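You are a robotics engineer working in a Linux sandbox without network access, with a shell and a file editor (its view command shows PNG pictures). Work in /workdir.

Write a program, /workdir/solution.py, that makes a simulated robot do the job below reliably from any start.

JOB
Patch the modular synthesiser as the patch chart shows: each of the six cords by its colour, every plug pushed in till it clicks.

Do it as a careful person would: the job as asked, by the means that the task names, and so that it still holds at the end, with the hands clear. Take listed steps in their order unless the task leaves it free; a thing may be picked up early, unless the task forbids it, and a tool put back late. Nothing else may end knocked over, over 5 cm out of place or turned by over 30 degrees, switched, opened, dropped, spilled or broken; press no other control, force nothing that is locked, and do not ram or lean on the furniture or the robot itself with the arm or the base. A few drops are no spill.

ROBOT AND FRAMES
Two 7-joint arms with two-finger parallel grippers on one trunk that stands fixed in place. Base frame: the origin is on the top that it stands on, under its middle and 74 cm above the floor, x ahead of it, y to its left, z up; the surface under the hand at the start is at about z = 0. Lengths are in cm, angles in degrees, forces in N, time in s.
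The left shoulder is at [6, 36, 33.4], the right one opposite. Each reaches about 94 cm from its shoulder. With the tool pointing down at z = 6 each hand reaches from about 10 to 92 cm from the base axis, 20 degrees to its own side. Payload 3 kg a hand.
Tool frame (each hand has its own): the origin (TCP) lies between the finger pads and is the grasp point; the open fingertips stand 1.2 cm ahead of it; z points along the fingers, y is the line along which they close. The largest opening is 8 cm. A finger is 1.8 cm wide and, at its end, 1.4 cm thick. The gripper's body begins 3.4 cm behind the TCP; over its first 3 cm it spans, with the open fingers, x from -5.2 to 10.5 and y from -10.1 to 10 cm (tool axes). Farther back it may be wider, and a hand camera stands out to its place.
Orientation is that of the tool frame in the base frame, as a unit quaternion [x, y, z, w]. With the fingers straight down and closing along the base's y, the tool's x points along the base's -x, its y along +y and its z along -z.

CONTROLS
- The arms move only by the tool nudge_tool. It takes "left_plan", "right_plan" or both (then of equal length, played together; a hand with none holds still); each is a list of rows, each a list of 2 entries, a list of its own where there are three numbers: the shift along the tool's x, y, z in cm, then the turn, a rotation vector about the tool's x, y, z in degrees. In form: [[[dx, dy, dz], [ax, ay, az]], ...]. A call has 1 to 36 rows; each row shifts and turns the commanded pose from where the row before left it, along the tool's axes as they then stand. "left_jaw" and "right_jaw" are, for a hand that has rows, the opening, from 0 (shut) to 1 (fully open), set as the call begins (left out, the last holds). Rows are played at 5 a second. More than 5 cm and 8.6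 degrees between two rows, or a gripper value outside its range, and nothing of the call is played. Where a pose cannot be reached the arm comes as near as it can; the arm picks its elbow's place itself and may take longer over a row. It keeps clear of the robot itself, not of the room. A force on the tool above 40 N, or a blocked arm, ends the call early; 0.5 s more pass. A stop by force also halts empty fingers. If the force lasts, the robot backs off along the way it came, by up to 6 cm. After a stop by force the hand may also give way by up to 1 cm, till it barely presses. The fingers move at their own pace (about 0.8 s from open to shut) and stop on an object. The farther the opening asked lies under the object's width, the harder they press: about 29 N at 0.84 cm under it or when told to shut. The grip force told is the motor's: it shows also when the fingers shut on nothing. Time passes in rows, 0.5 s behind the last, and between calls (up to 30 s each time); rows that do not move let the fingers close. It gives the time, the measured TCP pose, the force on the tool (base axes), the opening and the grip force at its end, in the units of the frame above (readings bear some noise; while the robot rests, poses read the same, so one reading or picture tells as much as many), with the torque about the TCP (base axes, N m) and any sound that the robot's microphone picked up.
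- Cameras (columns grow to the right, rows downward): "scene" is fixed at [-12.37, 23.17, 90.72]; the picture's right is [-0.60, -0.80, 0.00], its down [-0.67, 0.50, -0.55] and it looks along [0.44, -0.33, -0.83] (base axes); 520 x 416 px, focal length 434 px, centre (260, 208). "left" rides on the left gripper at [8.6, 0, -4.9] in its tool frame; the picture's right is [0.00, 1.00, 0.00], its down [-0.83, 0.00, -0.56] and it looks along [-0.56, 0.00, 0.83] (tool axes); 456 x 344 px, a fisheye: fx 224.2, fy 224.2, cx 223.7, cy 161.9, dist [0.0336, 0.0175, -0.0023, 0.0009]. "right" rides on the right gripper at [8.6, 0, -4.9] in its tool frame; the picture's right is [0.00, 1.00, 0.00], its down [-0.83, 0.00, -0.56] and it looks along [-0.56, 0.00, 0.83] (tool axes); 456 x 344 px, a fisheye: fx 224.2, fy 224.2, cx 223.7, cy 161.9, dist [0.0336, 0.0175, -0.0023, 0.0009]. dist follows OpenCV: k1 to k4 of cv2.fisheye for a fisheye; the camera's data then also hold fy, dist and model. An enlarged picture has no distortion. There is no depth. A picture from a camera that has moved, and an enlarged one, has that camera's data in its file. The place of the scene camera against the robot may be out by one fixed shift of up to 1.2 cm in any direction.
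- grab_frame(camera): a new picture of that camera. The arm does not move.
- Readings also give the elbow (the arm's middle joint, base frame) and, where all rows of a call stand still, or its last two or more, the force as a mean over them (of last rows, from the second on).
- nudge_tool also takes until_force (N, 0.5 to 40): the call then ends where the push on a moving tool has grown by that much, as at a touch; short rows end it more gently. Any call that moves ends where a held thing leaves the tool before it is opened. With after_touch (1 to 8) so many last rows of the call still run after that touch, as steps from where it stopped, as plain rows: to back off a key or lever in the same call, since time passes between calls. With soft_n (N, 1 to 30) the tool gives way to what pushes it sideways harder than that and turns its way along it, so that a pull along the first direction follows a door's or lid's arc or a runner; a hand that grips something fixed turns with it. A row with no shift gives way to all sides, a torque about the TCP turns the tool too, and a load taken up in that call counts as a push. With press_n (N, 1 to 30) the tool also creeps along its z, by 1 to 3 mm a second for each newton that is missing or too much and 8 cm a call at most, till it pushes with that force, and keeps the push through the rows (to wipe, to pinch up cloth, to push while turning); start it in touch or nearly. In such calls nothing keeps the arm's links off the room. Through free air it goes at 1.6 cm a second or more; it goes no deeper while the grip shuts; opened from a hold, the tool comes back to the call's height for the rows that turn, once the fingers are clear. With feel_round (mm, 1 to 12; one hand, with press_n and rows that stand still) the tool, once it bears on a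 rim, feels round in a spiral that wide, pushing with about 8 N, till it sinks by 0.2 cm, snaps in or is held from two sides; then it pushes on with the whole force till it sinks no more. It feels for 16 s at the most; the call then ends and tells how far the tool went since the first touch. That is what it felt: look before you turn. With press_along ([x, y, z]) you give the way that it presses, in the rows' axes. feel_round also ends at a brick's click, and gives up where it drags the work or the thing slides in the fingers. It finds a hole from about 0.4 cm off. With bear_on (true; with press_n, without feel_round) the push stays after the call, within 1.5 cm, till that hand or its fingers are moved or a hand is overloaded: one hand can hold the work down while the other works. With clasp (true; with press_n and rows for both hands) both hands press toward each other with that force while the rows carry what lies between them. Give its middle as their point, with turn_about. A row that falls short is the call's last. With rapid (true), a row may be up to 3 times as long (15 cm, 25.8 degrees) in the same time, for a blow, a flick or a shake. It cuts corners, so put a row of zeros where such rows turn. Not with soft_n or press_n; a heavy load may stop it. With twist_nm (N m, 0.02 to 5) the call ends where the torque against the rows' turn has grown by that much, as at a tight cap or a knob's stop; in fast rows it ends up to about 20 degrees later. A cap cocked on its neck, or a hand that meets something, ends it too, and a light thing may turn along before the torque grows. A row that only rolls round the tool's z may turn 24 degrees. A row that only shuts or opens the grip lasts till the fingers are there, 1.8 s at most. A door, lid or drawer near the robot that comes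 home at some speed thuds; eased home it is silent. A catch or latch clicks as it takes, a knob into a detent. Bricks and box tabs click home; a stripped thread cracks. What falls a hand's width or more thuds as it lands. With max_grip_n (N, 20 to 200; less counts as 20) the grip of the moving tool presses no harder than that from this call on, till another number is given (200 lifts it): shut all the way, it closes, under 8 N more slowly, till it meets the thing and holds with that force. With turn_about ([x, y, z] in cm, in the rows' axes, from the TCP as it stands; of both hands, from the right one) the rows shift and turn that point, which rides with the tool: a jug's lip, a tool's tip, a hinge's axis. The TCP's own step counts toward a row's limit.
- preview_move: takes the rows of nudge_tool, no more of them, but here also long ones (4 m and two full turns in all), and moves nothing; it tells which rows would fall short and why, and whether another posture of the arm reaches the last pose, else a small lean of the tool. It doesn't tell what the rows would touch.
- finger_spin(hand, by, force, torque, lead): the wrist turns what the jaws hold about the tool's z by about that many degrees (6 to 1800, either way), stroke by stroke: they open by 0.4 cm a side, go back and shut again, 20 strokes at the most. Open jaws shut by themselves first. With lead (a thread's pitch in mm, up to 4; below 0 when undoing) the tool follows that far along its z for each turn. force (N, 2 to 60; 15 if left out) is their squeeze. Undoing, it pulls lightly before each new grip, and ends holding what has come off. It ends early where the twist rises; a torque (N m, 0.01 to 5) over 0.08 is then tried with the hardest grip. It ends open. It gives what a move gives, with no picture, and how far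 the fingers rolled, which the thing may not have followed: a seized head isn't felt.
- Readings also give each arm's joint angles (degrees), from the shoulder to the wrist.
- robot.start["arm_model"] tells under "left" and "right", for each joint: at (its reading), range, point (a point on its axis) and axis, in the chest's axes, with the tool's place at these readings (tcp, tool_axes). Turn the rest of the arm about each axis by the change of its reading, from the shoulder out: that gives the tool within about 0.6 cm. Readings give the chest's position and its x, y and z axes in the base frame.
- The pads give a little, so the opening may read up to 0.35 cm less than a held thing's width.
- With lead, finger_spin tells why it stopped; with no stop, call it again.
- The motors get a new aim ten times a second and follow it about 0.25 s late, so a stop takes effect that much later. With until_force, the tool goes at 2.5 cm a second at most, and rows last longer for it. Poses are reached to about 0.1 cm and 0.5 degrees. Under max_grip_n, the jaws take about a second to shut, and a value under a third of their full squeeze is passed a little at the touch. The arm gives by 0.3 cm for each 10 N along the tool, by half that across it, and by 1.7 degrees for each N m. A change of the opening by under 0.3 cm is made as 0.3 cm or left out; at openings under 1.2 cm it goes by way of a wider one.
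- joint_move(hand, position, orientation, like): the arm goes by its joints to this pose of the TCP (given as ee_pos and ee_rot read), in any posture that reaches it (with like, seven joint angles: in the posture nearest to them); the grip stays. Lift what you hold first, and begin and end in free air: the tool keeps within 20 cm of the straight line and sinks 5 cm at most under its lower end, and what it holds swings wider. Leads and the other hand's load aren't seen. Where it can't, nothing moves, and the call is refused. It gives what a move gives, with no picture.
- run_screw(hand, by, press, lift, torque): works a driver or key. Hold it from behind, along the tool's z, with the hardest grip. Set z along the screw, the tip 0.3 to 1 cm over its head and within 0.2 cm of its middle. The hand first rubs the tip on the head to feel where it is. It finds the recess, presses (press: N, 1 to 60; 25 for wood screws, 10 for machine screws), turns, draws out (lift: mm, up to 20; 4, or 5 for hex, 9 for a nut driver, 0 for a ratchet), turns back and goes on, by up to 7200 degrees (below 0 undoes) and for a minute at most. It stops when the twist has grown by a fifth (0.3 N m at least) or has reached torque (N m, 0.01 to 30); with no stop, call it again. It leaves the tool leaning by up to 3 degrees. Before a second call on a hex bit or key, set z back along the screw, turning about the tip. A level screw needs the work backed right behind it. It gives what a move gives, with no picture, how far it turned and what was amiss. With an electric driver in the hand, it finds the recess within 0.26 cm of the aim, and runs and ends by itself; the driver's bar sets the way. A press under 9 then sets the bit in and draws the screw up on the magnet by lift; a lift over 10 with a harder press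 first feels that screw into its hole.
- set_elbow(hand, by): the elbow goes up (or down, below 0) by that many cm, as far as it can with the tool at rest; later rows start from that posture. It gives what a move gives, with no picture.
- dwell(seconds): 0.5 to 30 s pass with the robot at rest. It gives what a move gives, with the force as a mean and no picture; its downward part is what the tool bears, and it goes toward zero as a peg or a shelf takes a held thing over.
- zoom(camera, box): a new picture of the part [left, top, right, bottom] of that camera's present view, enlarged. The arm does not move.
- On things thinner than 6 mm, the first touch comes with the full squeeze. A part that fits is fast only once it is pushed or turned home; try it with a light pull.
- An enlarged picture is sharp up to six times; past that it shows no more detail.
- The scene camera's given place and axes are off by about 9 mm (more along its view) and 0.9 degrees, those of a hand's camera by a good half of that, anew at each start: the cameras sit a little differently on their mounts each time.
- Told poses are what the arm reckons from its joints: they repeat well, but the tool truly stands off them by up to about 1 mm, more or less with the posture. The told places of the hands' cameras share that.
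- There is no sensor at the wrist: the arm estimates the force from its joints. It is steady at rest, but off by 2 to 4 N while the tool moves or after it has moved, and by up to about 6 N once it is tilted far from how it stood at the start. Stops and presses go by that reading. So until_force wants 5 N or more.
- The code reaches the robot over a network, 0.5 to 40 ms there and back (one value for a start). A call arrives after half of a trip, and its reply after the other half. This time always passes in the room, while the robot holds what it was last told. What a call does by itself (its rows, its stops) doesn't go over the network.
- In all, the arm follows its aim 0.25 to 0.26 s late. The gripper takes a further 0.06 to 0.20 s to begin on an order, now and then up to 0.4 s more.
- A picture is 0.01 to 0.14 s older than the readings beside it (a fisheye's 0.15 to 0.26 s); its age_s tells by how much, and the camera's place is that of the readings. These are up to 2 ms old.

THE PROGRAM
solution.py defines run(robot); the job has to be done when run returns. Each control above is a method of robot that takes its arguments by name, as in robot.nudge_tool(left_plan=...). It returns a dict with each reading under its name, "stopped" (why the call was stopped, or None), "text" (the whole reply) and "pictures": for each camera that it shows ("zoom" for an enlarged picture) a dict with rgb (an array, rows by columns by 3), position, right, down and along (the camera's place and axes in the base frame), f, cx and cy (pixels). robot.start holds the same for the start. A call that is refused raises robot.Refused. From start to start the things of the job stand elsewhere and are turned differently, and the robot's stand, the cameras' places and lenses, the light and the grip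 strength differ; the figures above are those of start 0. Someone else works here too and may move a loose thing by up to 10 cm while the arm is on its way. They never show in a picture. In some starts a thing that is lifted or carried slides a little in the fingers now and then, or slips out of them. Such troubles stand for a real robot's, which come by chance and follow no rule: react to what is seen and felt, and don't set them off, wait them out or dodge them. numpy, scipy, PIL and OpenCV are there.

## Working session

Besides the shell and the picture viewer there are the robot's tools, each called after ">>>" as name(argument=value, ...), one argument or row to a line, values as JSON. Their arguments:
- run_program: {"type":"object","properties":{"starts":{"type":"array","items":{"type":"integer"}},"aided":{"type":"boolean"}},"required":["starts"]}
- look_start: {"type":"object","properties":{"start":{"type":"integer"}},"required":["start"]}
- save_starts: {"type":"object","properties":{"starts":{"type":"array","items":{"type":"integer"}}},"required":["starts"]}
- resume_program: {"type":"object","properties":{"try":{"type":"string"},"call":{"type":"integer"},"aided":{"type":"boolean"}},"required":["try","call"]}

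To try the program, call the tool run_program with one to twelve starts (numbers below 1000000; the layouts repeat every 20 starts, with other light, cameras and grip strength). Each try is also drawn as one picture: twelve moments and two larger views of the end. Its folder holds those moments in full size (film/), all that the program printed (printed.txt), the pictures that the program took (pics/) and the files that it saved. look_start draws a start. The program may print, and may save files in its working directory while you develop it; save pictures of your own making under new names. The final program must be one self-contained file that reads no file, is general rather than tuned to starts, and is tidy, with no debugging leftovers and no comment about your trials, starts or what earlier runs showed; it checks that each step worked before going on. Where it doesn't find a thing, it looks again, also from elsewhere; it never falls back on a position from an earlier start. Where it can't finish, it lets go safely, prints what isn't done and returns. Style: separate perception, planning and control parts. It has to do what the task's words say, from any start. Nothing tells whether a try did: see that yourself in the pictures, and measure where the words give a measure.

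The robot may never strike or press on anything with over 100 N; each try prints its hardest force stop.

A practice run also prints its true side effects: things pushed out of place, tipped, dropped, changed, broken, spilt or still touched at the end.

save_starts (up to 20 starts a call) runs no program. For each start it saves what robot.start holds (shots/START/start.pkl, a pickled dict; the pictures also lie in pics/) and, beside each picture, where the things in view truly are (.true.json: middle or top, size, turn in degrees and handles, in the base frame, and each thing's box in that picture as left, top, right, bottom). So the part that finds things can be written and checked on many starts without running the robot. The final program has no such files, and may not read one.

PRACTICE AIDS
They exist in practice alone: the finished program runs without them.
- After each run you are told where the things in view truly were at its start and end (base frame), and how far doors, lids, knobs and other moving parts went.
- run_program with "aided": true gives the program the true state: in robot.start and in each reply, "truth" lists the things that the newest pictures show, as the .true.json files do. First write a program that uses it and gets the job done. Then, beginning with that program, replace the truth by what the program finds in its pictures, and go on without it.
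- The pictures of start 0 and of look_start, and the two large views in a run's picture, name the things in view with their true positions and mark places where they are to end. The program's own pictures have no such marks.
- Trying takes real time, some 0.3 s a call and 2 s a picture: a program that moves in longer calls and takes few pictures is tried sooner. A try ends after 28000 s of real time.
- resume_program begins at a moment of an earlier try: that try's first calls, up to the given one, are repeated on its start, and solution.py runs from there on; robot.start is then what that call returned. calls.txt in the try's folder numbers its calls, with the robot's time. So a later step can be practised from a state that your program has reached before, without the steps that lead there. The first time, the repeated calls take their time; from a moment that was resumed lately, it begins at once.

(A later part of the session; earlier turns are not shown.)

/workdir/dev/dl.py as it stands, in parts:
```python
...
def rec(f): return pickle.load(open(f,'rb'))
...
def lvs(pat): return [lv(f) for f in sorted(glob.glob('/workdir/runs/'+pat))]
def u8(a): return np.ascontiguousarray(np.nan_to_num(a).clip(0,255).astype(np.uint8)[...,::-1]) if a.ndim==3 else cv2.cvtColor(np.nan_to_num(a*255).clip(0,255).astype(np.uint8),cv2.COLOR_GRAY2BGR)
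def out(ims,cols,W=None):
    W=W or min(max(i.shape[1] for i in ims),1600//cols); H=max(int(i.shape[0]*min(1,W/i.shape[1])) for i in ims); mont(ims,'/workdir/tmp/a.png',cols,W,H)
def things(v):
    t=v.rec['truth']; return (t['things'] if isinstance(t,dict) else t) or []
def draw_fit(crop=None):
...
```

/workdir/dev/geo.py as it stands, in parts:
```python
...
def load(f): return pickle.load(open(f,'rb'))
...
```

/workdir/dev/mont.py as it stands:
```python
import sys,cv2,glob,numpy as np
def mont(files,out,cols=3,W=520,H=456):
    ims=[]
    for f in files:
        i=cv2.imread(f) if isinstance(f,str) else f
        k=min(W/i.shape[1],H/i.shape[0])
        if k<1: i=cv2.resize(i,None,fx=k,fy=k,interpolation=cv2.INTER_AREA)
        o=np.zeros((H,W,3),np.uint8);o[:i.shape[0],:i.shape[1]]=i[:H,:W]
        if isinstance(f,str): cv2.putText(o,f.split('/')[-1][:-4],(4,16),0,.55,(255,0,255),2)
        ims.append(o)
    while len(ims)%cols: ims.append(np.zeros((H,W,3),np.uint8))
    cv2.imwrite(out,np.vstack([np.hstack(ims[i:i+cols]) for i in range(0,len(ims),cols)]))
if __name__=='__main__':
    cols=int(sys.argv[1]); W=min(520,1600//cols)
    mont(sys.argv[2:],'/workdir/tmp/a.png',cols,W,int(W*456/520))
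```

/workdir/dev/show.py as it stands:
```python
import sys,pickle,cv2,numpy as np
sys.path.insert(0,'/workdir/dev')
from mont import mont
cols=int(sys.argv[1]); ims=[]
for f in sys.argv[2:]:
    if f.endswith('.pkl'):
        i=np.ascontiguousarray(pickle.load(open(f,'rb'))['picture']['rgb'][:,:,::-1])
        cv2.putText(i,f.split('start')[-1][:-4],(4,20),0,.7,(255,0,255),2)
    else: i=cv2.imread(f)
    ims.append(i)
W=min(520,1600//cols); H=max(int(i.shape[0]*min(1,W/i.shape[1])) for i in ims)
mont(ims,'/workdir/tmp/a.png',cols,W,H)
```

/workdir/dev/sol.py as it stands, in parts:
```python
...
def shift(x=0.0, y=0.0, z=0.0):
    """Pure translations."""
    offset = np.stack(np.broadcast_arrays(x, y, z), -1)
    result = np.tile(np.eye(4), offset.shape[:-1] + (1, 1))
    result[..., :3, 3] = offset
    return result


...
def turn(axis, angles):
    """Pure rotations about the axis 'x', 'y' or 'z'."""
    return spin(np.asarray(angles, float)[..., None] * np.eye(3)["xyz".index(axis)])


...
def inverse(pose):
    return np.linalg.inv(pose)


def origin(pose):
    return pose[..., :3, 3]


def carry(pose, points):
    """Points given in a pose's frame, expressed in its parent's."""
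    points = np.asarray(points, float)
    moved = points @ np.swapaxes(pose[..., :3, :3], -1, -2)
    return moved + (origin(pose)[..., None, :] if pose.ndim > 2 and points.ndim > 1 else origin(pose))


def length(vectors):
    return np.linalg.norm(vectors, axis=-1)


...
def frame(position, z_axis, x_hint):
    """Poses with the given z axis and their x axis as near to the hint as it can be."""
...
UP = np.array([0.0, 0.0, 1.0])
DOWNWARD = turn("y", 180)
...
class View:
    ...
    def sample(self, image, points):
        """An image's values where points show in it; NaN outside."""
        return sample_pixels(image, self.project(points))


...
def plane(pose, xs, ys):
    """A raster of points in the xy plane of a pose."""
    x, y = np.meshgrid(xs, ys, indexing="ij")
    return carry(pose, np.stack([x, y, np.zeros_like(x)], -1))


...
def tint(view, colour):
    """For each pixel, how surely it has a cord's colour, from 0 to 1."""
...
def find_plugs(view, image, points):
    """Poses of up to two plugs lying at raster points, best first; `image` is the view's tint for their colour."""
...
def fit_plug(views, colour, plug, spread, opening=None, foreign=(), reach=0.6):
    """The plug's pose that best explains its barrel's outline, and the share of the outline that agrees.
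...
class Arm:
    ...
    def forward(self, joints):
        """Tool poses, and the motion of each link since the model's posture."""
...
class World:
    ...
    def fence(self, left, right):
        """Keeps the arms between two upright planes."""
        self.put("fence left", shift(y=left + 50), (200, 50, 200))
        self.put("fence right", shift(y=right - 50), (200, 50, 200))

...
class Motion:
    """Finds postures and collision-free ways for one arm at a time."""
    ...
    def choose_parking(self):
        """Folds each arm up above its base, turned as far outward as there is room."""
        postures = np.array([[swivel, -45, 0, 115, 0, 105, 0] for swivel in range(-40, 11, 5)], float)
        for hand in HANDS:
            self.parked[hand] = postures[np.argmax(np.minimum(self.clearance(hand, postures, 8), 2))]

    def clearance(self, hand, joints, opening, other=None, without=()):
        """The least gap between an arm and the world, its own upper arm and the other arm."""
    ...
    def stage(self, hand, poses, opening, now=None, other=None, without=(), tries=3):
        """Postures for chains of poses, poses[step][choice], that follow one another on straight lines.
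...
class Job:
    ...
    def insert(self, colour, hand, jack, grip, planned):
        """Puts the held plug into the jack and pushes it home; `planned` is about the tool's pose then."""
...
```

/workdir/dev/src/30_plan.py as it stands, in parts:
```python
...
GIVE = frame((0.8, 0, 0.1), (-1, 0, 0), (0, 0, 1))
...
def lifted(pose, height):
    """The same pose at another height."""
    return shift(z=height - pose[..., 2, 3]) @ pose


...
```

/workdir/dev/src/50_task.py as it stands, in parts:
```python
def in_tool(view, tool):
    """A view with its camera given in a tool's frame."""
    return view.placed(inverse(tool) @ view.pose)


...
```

>>> run_program(
  starts=[20,22,25,27],
  aided=true,
)

```text
start 20: the program ran to its end; ended at 61 s after 48 calls; force stops 0; side effects: pc green cord is still touched; picture: runs/016_start20/film.png
truly, at the start (base frame, cm): red patch cord middle [12.3, 18.1, 0.2]; red patch plug middle [13.5, 7.2, 0.6], turned -163.0 degrees; red patch plug middle [17.3, 8.4, 0.6], turned -163.0 degrees; yellow patch cord middle [28.3, 24.0, 0.2]; yellow patch plug middle [26.6, 13.2, 0.6], turned 1.0 degrees; yellow patch plug middle [30.6, 13.2, 0.6], turned 1.0 degrees; blue patch cord middle [42.5, 25.3, 0.2]; blue patch plug middle [42.3, 14.3, 0.6], turned -171.0 degrees; blue patch plug middle [46.2, 14.9, 0.6], turned 9.0 degrees; green patch plug middle [18.1, -44.4, 0.6], turned 172.0 degrees; orange patch cord middle [26.2, -58.0, 0.2]; orange patch plug middle [23.8, -47.2, 0.6], turned 2.0 degrees; orange patch plug middle [27.8, -47.1, 0.6], turned 2.0 degrees; purple patch cord middle [36.6, -54.1, 0.2]; purple patch plug middle [39.9, -43.6, 0.6], turned -28.0 degrees; purple patch plug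 middle [43.4, -45.4, 0.6], turned -28.0 degrees
truly, at the end (base frame, cm): red patch cord middle [12.3, 18.1, 0.2]; red patch plug middle [13.5, 7.2, 0.6], turned -163.0 degrees; red patch plug middle [17.3, 8.4, 0.6], turned -163.0 degrees; yellow patch cord middle [28.3, 24.0, 0.2]; yellow patch plug middle [26.6, 13.2, 0.6], turned 1.0 degrees; yellow patch plug middle [30.6, 13.2, 0.6], turned 1.0 degrees; blue patch cord middle [42.5, 25.3, 0.2]; blue patch plug middle [42.3, 14.3, 0.6], turned -171.0 degrees; blue patch plug middle [46.2, 14.9, 0.6], turned 9.0 degrees; green patch cord middle [14.7, -54.8, 0.2]; green patch plug middle [14.2, -43.8, 0.6], turned -8.0 degrees; green patch plug middle [18.1, -44.4, 0.6], turned -8.0 degrees; orange patch cord middle [26.2, -58.0, 0.2]; orange patch plug middle [23.8, -47.2, 0.6], turned 2.0 degrees; orange patch plug middle [27.8, -47.1, 0.6], turned 2.0 degrees; purple patch cord middle [36.6, -54.1, 0.2]
the fingers closed on something else

start 22: the program ran to its end; ended at 129 s after 81 calls; force stops 0; side effects: pc green b is still touched; picture: runs/016_start22/film.png
truly, at the start (base frame, cm): red patch cord middle [27.3, 44.2, 0.2]; red patch plug middle [20.5, 35.6, 0.6], turned 154.0 degrees; red patch plug middle [24.0, 33.7, 0.6], turned 154.0 degrees; yellow patch cord middle [32.0, 55.2, 0.3]; yellow patch plug middle [28.6, 44.7, 0.6], turned -43.0 degrees; yellow patch plug middle [32.5, 44.2, 0.6], turned -8.0 degrees; blue patch cord middle [49.5, 42.6, 0.2]; blue patch plug middle [47.3, 31.8, 0.6], turned 179.0 degrees; blue patch plug middle [51.3, 31.8, 0.6], turned -2.0 degrees; green patch cord middle [9.5, -18.6, 0.2]; green patch plug middle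 [14.2, -8.6, 0.6], turned -36.0 degrees; green patch plug middle [17.5, -11.0, 0.6], turned 144.0 degrees; orange patch cord middle [27.8, -24.3, 0.2]; orange patch plug middle [29.8, -13.5, 0.6], turned -22.0 degrees; orange patch plug middle [33.6, -15.0, 0.6], turned -21.0 degrees; purple patch cord middle [49.5, -20.9, 0.2]
truly, at the end (base frame, cm): red patch cord middle [27.3, 44.2, 0.2]; red patch plug middle [20.5, 35.6, 0.6], turned 154.0 degrees; red patch plug middle [24.0, 33.7, 0.6], turned 154.0 degrees; yellow patch cord middle [32.0, 55.2, 0.3]; yellow patch plug middle [28.6, 44.7, 0.6], turned -43.0 degrees; yellow patch plug middle [32.5, 44.2, 0.6], turned -8.0 degrees; blue patch cord middle [49.5, 42.6, 0.2]; blue patch plug middle [47.3, 31.8, 0.6], turned 179.0 degrees; blue patch plug middle [51.3, 31.8, 0.6], turned -2.0 degrees; green patch cord middle [37.8, -3.3, 12.7]; green patch plug middle [37.1, -16.1, 1.0], turned -161.0 degrees; green patch plug middle [39.8, -4.6, 22.7], turned 60.0 degrees; orange patch cord middle [28.1, -24.4, 0.2]; orange patch plug middle [29.9, -13.5, 0.6], turned 165.0 degrees; orange patch plug middle [33.6, -15.0, 0.6], turned -21.0 degrees; purple patch cord middle [49.5, -20.9, 0.2]
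the plug sits badly in the fingers

start 25: the program ran to its end; ended at 59 s after 47 calls; force stops 0; side effects: pc green cord is still touched; picture: runs/016_start25/film.png
truly, at the start (base frame, cm): red patch cord middle [19.0, 19.0, 0.2]; red patch plug middle [18.2, 8.0, 0.6], turned -173.0 degrees; red patch plug middle [22.1, 8.5, 0.6], turned -174.0 degrees; yellow patch cord middle [26.5, 20.6, 0.2]; yellow patch plug middle [26.0, 9.6, 0.6], turned 8.0 degrees; yellow patch plug middle [29.9, 10.1, 0.6], turned 7.0 degrees; blue patch cord middle [46.2, 23.8, 0.2]; blue patch plug middle [46.6, 12.8, 0.6], turned -167.0 degrees; blue patch plug middle [50.5, 13.7, 0.6], turned 12.0 degrees; green patch cord middle [21.2, -52.5, 0.2]; green patch plug middle [12.9, -45.4, 0.6], turned 39.0 degrees; green patch plug middle [16.0, -42.8, 0.6], turned -140.0 degrees; orange patch cord middle [26.8, -54.9, 0.4]; orange patch plug middle [29.7, -44.3, 0.6], turned 157.0 degrees; orange patch plug middle [33.3, -46.0, 0.6], turned 155.0 degrees; purple patch cord middle [39.9, -59.6, 0.2]
truly, at the end (base frame, cm): red patch cord middle [19.0, 19.0, 0.2]; red patch plug middle [18.2, 8.0, 0.6], turned -173.0 degrees; red patch plug middle [22.1, 8.5, 0.6], turned -174.0 degrees; yellow patch cord middle [26.5, 20.6, 0.2]; yellow patch plug middle [26.0, 9.6, 0.6], turned 8.0 degrees; yellow patch plug middle [29.9, 10.1, 0.6], turned 7.0 degrees; blue patch cord middle [46.2, 23.8, 0.2]; blue patch plug middle [46.6, 12.8, 0.6], turned -167.0 degrees; blue patch plug middle [50.5, 13.7, 0.6], turned 12.0 degrees; green patch cord middle [21.2, -52.5, 0.2]; green patch plug middle [12.9, -45.4, 0.6], turned 39.0 degrees; green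 patch plug middle [16.0, -42.8, 0.6], turned -141.0 degrees; orange patch cord middle [26.8, -54.9, 0.4]; orange patch plug middle [29.7, -44.3, 0.6], turned 157.0 degrees; orange patch plug middle [33.3, -46.0, 0.6], turned 155.0 degrees; purple patch cord middle [39.9, -59.6, 0.2]
the fingers closed on something else

start 27: the program ran to its end; ended at 56 s after 45 calls; force stops 0; side effects: none; picture: runs/016_start27/film.png
truly, at the start (base frame, cm): red patch cord middle [22.9, 29.7, 0.2]; red patch plug middle [16.7, 20.6, 0.6], turned 157.0 degrees; red patch plug middle [20.4, 19.0, 0.6], turned 156.0 degrees; yellow patch cord middle [37.1, 33.1, 0.2]; yellow patch plug middle [30.3, 24.5, 0.6], turned -28.0 degrees; yellow patch plug middle [33.8, 22.6, 0.6], turned -29.0 degrees; blue patch cord middle [49.4, 26.8, 0.2]; blue patch plug middle [45.0, 16.7, 0.6], turned 167.0 degrees; blue patch plug middle [48.9, 15.8, 0.6], turned -14.0 degrees; green patch cord middle [26.9, -41.0, 0.4]; green patch plug middle [20.0, -32.6, 0.6], turned -151.0 degrees; green patch plug middle [23.5, -30.6, 0.6], turned -154.0 degrees; orange patch cord middle [29.4, -45.6, 0.6]; orange patch plug middle [30.1, -34.1, 0.6], turned -19.0 degrees; orange patch plug middle [33.9, -35.9, 0.6], turned -14.0 degrees; purple patch cord middle [35.4, -44.1, 0.2]
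truly, at the end (base frame, cm): red patch cord middle [22.9, 29.7, 0.2]; red patch plug middle [16.7, 20.6, 0.6], turned 157.0 degrees; red patch plug middle [20.4, 19.0, 0.6], turned 156.0 degrees; yellow patch cord middle [37.1, 33.1, 0.2]; yellow patch plug middle [30.3, 24.5, 0.6], turned -28.0 degrees; yellow patch plug middle [33.8, 22.6, 0.6], turned -29.0 degrees; blue patch cord middle [49.4, 26.8, 0.2]; blue patch plug middle [45.0, 16.7, 0.6], turned 167.0 degrees; blue patch plug middle [48.9, 15.8, 0.6], turned -14.0 degrees; green patch cord middle [26.9, -41.0, 0.4]; green patch plug middle [20.0, -32.6, 0.6], turned -151.0 degrees; green patch plug middle [23.5, -30.6, 0.6], turned -154.0 degrees; orange patch cord middle [29.4, -45.6, 0.6]; orange patch plug middle [30.1, -34.1, 0.6], turned -19.0 degrees; orange patch plug middle [33.9, -35.9, 0.6], turned -14.0 degrees; purple patch cord middle [35.4, -44.1, 0.2]
joint_move was refused: it found no way there; nothing moved
```

```bash
cd /workdir/runs; for s in 20 22 27; do echo == $s; grep -v "shot\|known" 016_start$s/log.txt | cut -c1-220 | awk '/^patch/{f=1} f||/calib|POSTURE|panel|chart/' | tail -42; done; tail -3 016_start27/calls.txt | cut -c1-400
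```

```text
== 20
panel [ 33.08 -16.62   5.  ] 0.10000000000000003 0.9278620047366309
chart [ 53.88 -15.7    0.  ] 14.900000000000002 0.8520038713025382
calibrate [-0.127, 0.533, 0.645, 0.831, 0.025, 0.147, 0.408, -0.307, -0.058] 42 [0.14 0.26] [ 33.48 -16.93   5.  ]
calibrate [-0.491, -0.016, 0.562, -0.208, -0.06, 0.172, 0.411, -0.382, -0.059] 37 [0.13 0.26] [ 33.49 -17.01   5.  ]
chart [ 54.2  -16.32   0.  ] 14.899999999999999 0.9368977680342867
patch {'red': ['KEYS PITCH', 'OSCILLATOR PITCH'], 'yellow': ['KEYS GATE', 'ENVELOPE GATE'], 'blue': ['OSCILLATOR TRIANGLE', 'FILTER INPUT'], 'green': ['WOBBLE SINE', 'FILTER SWEEP'], 'orange': ['FILTER OUT', 'AMPLIFIER I
   plan right pick inf
   plan left pick inf
   restage right drop 25.019660296672722 [ 16.19 -56.95] [ 0.04  0.53 -0.85] costs 4.8 0.8 2.0 [38.2  21.68] [18.3  23.82] ['right', 'left']
   t=55.3 joint_move right p [ 15.87 -60.5    7.44] F [-0.1  1.9 -0.3] w 8.01 q [-42   5 -30 159  19  48   5]  
  pick green right 25.019660296672722 [ 16.73 -57.03   0.2 ] 85.1 vs planned [ 0.54 -0.07  0.  ]
   t=57.8 nudge_tool right p [ 16.65 -58.06   3.36] F [-0.4 -0.6 -0.3] w 2.55 q [-48  13 -20 161  29  40   0]  
   t=59.3 nudge_tool right p [ 16.73 -56.95   1.54] F [-0.5 -0.3  4. ] w 2.52 q [-48  16 -17 161  34  37  -4]  
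   t=60.8 nudge_tool right p [ 16.73 -56.95   1.54] F [0.4 0.8 1.8] w 0.12 q [-48  16 -17 161  34  37  -4]  
MISHAP the fingers closed on something else
== 22
   fit [-0.   -0.04 -0.03  0.75  0.06  0.    0.    0.  ] good 0.38 60 sd [0.05 0.02 0.04 0.65 1.41]
  pick green left None [ 18.15 -10.02   0.6 ] 53.2 vs planned [-0.25 -0.2  -0.  ]
   t=62.7 nudge_tool left p [ 17.33 -11.14   3.5 ] F [-0.7  3.5  2. ] w 2.48 q [ 75  25   1 138  -2  17 -49]  
   t=64.3 nudge_tool left p [ 17.31 -11.15   1.43] F [1.  1.5 1.2] w 2.48 q [ 75  28   1 137  -2  14 -49]  
   t=65.8 nudge_tool left p [ 17.32 -11.16   1.43] F [1.  1.5 1.5] w 1.04 q [ 75  28   1 137  -2  14 -49]  
   t=66.7 nudge_tool left p [ 17.26 -11.06   3.34] F [ 0.3  1.6 -1.1] w 1.04 q [ 75  25   2 138  -2  16 -48]  
   t=70.8 nudge_tool left p [ 17.59 -10.92  42.97] F [ 0.3  1.7 -0.6] w 1.04 q [ 73 -14   2 120   1  74 -52]  
   t=72.1 joint_move left p [ 25.29 -13.99  47.97] F [-1.3  3.   0.5] w 1.04 q [ 70  -5  -1 102  -1  82 -65]  
   t=73.4 joint_move left p [ 17.53 -27.79  43.  ] F [-0.4  2.3  1.3] w 1.04 q [ 66  17  17  82  -5  82 -79]  
   t=83.7 nudge_tool left p [ 38.61 -21.19   5.35] F [-1.   1.7  1.2] w 1.04 q [ 52  42   9 101 -10  37 -96]  
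   t=85.7 nudge_tool left p [ 38.5  -20.84   1.47] F [0.8 2.1 1.9] w 1.04 q [ 52  46   8 100 -11  35 -95]  
   t=87.0 nudge_tool left p [ 38.51 -20.84   1.47] F [0.4 2.1 1. ] w 2.54 q [ 52  46   8 100 -11  35 -94]  
   t=88.0 nudge_tool left p [ 38.54 -20.86   5.35] F [-1.   1.9 -0.1] w 2.54 q [ 51  42  10 102 -11  38 -95]  
   t=89.5 joint_move left p [ 32.26 -22.46  31.56] F [1.5 0.3 2.7] w 2.54 q [ 67  15   4 104 -26  60 -92]  
   plug [ 40.24 -20.54   0.6 ] 15.0 1.18
   plug [ 34.22 -14.01   0.6 ] 68.0 1.29
   plug [ 30.42 -12.81   0.6 ] 68.0 1.25
   plug [44.99 -9.69  0.6 ] 120.0 1.15
   plug [ 41.59 -11.69   0.6 ] 120.0 1.1
   plan right pick 1.5
     try FILTER SWEEP landing 0.4 [ 36.71 -20.14] insertion 0.0 handover 1.5 [39.56 -3.72 23.26] [ 0.02 -0.81 -0.58]
   plan left pick 0.3
PLAN green 3.5 right FILTER SWEEP 90.5 (array([ 36.71, -20.14,   0.6 ]), np.float64(-80.0))
   t=94.0 joint_move left p [45.33 21.47 50.13] F [0.4 2.3 1.1] w 2.54 q [ 18 -26   6 121 -11  84 -35]  
   t=96.3 joint_move left p [26.87 53.51 62.63] F [-0.3  1.6  0.5] w 2.54 q [-39 -45  -1 115  -1 105   1]  
   t=100.2 joint_move right p [ 48.41 -11.44  13.57] F [ 0.5 -0.6 -0.6] w 7.99 q [  -2   13   32  137  -23   36 -125]  
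   t=101.6 joint_move right p [ 40.34 -20.55   8.4 ] F [-0.4  0.9 -0.2] w 7.99 q [ -29    8   48  159  -23   16 -155]  
   plug [ 39.84 -20.54   0.6 ] 15.0 1.3
   fit [-0.   -0.07 -0.01  2.13  0.12  0.    0.    0.  ] good 0.35 60 sd [0.05 0.02 0.07 0.59 1.24]
  pick green right None [ 39.81 -20.47   0.6 ] 17.1 vs planned [-0.43  0.07 -0.  ]
   t=104.2 nudge_tool right p [ 39.86 -20.41   3.57] F [-0.7 -0.5 -0.6] w 2.45 q [ -13   19   26  155  -48   11 -136]  
   t=105.7 nudge_tool right p [ 39.94 -20.45   1.42] F [ 0.7  0.  -0.4] w 2.45 q [  -7   24   20  152  -56    9 -131]  
   t=107.0 nudge_tool right p [ 39.94 -20.45   1.43] F [ 0.6  0.2 -0.2] w 1.06 q [  -7   24   20  152  -56    9 -131]  
   t=108.0 nudge_tool right p [ 39.97 -20.42   3.43] F [ 0.3  0.9 -1. ] w 1.06 q [ -12   20   26  155  -49   11 -136]  
   t=111.9 nudge_tool right p [ 40.41 -20.57  43.03] F [ 0.2 -0.1 -1.2] w 1.06 q [ -19  -41   33  135   21   82 -191]  
   t=114.6 joint_move right p [ 36.92 -26.41  43.02] F [-0.4  0.2 -1.3] w 1.06 q [ -10  -42    5  145   37   89 -105]  
   t=123.3 nudge_tool right p [39.9  -6.03 22.65] F [-1.4 -0.1 -2. ] w 1.06 q [   6  -11   29  150   64   42 -108]  
   t=124.6 nudge_tool left p [26.9  53.51 62.63] F [0.2 1.  0.5] w 4.54 q [-38 -45  -1 115  -1 105   1]  
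   t=127.7 joint_move left p [39.5  -0.6  29.16] F [1.8 2.2 1. ] w 4.54 q [ 44 -13  -3 148  88  35  61]  
   fit [ 0.04 -0.    0.06 -0.02 -2.77  0.09  0.02 -0.03] good 0.24 66 sd [0.13 0.02 0.13 0.44 3.05]
  offered [ 0.04 -0.    0.06] [-0.02 -2.77  0.  ] 0.24242424242424243
MISHAP the plug sits badly in the fingers
== 27
panel [33.8  -7.42  5.  ] 0.85 0.9192290740434431
chart [60.45 -5.65  0.  ] 1.65 0.7170293385743339
calibrate [0.381, -0.29, 0.759, 0.21, 0.053, 0.52, -0.292, 0.471, -1.021] 41 [0.07 0.15] [33.5  -6.96  5.  ]
calibrate [0.267, -0.062, 0.216, -0.296, 0.098, -0.239, -0.354, 0.415, -0.898] 41 [0.11 0.2 ] [33.44 -7.02  5.  ]
chart [58.92 -5.08  0.  ] 1.7000000000000002 0.9326529402998901
patch {'red': ['KEYS PITCH', 'OSCILLATOR PITCH'], 'yellow': ['KEYS GATE', 'ENVELOPE GATE'], 'blue': ['OSCILLATOR TRIANGLE', 'FILTER INPUT'], 'green': ['WOBBLE SINE', 'FILTER SWEEP'], 'orange': ['FILTER OUT', 'AMPLIFIER I
   plan right pick inf
   plan left pick inf
   restage left drop 30.200975745219942 [ 26.78 -37.7 ] [ 0. -0. -1.] costs 2.1 2.1 9.0 [43.74 26.92] [51.16  3.93] ['right', 'left']
   t=53.6 joint_move right p [ 26.9  -53.51  62.63] F [ 1.1  1.7 -0.7] w 7.99 q [-39 -45  -1 115   0 105   1]  
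   t=56.4 joint_move left p [47.81  7.41 52.04] F [ 2.   0.  -0.1] w 7.99 q [ 26 -10  10 102  -5  87 -56]  
MISHAP joint_move was refused: it found no way there; nothing moved
42 50.0 s zoom
43 53.6 s joint_move
44 56.4 s joint_move
```

```bash
cd /workdir; grep "t=" runs/016_start25/log.txt | tail -2; ls runs/016_start22/*.pkl | tail -6; cat > dev/t9.py <<'E'
from dl import *
ims=[]
for v in lvs('016_start22/v*_pick_*.pkl'):
    v.cast=v.rec['cast']; c=v.rec['target']; P=plane(shift(c[0],c[1],.6),np.arange(-4,4,.2),np.arange(-4,4,.2)).reshape(-1,3)
    p=min(find_plugs(v,tint(v,'green'),P),key=lambda p:length(origin(p)-c)); fit_plug([v],'green',p,(.05,.5,.5,8,1.5),reach=.4); ims+=draw_fit(3)
V=lvs('016_start22/v*_offer_*.pkl'); tool=V[0].rec['tools']['right']
for v in V: v.cast=v.rec['cast']
fit_plug([in_tool(v,tool) for v in V],'green',inverse(GIVE),(0.15, 0.02, 0.25, 0.5, 6),1.06,[1],.4); ims+=draw_fit(3)
ims+=[cv2.resize(u8(tint(v,'green')),(400,400)) for v in lvs('016_start22/v*_pick_*.pkl')+V]
out(ims,4)
E
python3 dev/t9.py
```

```text
   t=57.6 nudge_tool right p [ 23.14 -51.16   1.51] F [1.4 2.9 0.6] w 2.46 q [-38  15  -4 162   8  35  -2]  
   t=59.1 nudge_tool right p [ 23.14 -51.16   1.52] F [1.4 3.1 1.3] w 0.06 q [-38  15  -4 162   8  35  -2]  
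runs/016_start22/v015_chart_right.pkl
runs/016_start22/v016_pick_left.pkl
runs/016_start22/v017_spot_left.pkl
runs/016_start22/v018_pick_right.pkl
runs/016_start22/v019_offer_right.pkl
runs/016_start22/v020_offer_left.pkl
   plug [ 18.2  -10.02   0.6 ] 53.0 1.24
   plug [15.   -7.62  0.6 ] 53.0 1.22
   fit [-0.   -0.04 -0.03  0.75  0.06  0.    0.    0.  ] good 0.38 60 sd [0.05 0.02 0.04 0.65 1.41]
   plug [ 39.84 -20.54   0.6 ] 15.0 1.3
   fit [-0.   -0.07 -0.01  2.13  0.12  0.    0.    0.  ] good 0.35 60 sd [0.05 0.02 0.07 0.59 1.24]
   fit [ 0.04 -0.    0.06 -0.02 -2.72  0.09  0.02 -0.03] good 0.23 66 sd [0.13 0.02 0.13 0.44 3.  ]
```

View /workdir/tmp/a.png

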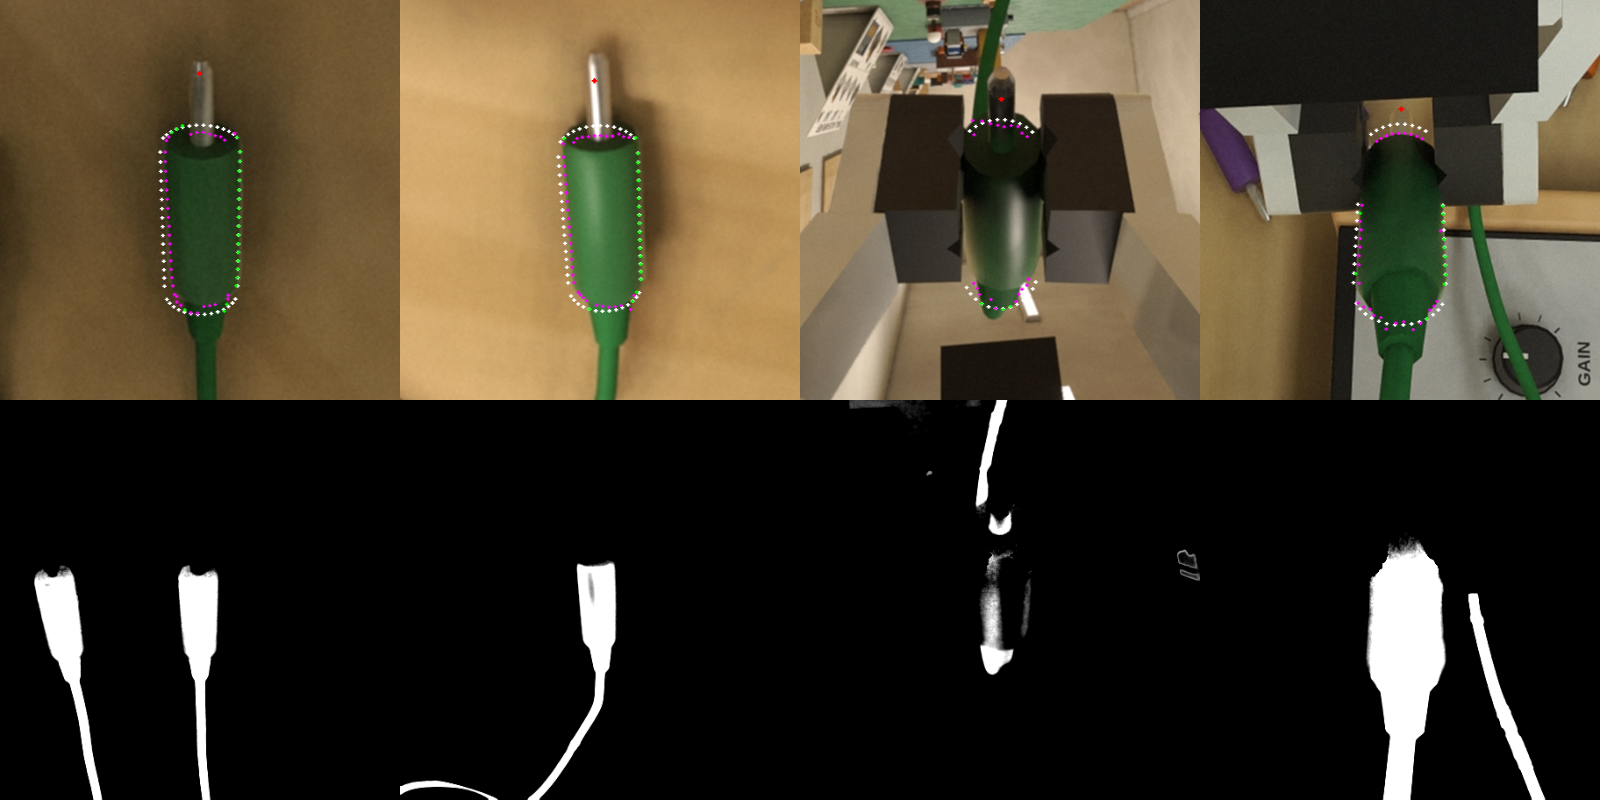

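```bash
cd /workdir; cat > dev/t9.py <<'E'
from dl import *
sol.log=lambda *a:0
ims=[]
for v in lvs('016_start22/v*_pick_*.pkl'):
    v.cast=v.rec['cast']; c=v.rec['target']; P=plane(shift(c[0],c[1],.6),np.arange(-4,4,.2),np.arange(-4,4,.2)).reshape(-1,3)
    p=min(find_plugs(v,tint(v,'green'),P),key=lambda p:length(origin(p)-c)); p=fit_plug([v],'green',p,(.05,.5,.5,8,1.5),reach=.4)[0]
    F=frame(origin(lifted(p,.55)),UP,p[:3,2]); xs=np.arange(2.2,-5,-.005); ys=np.arange(1,-1,-.005)
    o=u8(v.sample(v.rgb,plane(F,xs,ys)).transpose(1,0,2)*(1.8 if not ims else 1.2))
    for x in np.arange(2,-5,-.5): X=int((2.2-x)/.005); cv2.line(o,(X,0),(X,40),(255,255,255)); cv2.putText(o,f'{x:.1f}',(X+2,55),0,.5,(255,255,255)); cv2.line(o,(X,360),(X,400),(255,255,255))
    for y in np.arange(.8,-1,-.2): Y=int((1-y)/.005); cv2.line(o,(0,Y),(30,Y),(255,255,255))
    ims.append(o); print(carry(inverse(F),v.eye), [t for t in things(v) if t['name']=='green patch plug'][0]['size'],[carry(inverse(F),t['centre']) for t in things(v) if t['name']=='green patch plug'])
out(ims,1)
E
python3 dev/t9.py
```

```text
[ 7.98  0.01 13.31] [1.2, 1.2, 5.2] [array([-1.22,  4.01,  0.05]), array([-1.17, -0.07,  0.05])]
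[ 8.74 -0.37 12.09] [1.2, 1.2, 5.2] [array([-25.61,   2.84,   0.05]), array([-1.06, -0.02,  0.15])]
```

View /workdir/tmp/a.png

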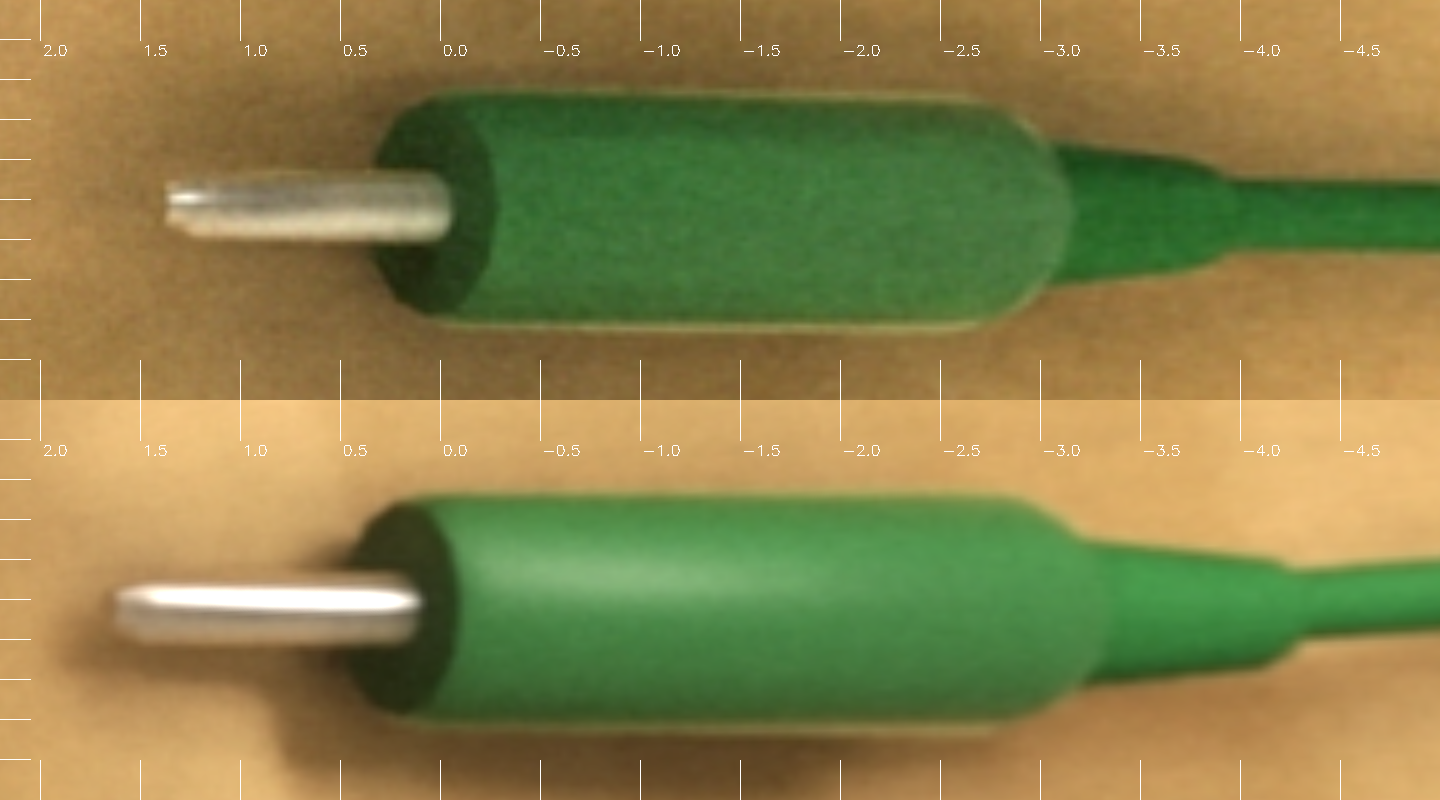

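```bash
cd /workdir
cat > dev/t8.py <<'E'
import sys;sys.path.insert(0,'/workdir/dev')
from sol import *
st=pickle.load(open('/workdir/shots/7/start.pkl','rb')); m=Motion(st); m.world.fence(57,-71); m.choose_parking()
arm=m.arms['left']; q0=np.array([26,-10,10,102,-5,87,-56.])
for yaw in range(0,360,45):
    T=shift(26.8,-37.7,8.2)@turn('z',yaw)@DOWNWARD
    q,c=m.stage('left',[T[None]],8,q0,m.parked['right'])
    if np.isfinite(c[0]):
        s=np.linspace(0,1,12)[:,None]; Q=q0+s*(q[0,0]-q0); P=origin(arm.forward(Q)[0])
        print(yaw,q[0,0].round(),m.clearance('left',Q,8,m.parked['right']).round(1),length(P-P[0]-s*(P[-1]-P[0])).max().round(1))
E
python3 dev/t8.py; cat runs/016_start27/printed.txt; python3 dev/show.py 2 $(ls runs/016_start27/film/* | tail -2) 
```

```text
0 [75. 58. -1. 65.  1. 57. 74.] [10.6 11.7 12.6 12.8 13.1 13.4 12.7 10.8  8.7  6.5  4.3  1.9] 10.8
90 [  62.   60.   19.   65.  -19.   58. -188.] [10.6 11.7 12.6 12.8 13.  13.3 13.6 12.4 10.9  9.4  7.3  2.6] 10.6
135 [  72.   58.    4.   65.   -4.   57. -149.] [10.6 11.7 12.6 12.8 13.1 13.3 13.  11.2  9.3  7.3  5.2  3. ] 10.8
180 [  70.   58.    7.   65.   -7.   57. -103.] [10.6 11.7 12.6 12.8 13.1 13.3 13.2 11.4  9.6  7.7  5.7  3.6] 10.8
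225 [ 76.  58.  -3.  65.   3.  57. -62.] [10.6 11.7 12.6 12.8 13.1 13.4 12.6 10.7  8.6  6.4  4.   1.6] 10.7
270 [ 71.  58.   5.  65.  -5.  57. -14.] [10.6 11.7 12.6 12.8 13.1 13.3 13.  11.3  9.4  7.4  5.3  2.6] 10.8
315 [74. 58.  1. 65. -1. 57. 30.] [10.6 11.7 12.6 12.8 13.1 13.3 12.8 11.   9.   6.8  4.6  2.3] 10.8
joint_move was refused: it found no way there; nothing moved
```

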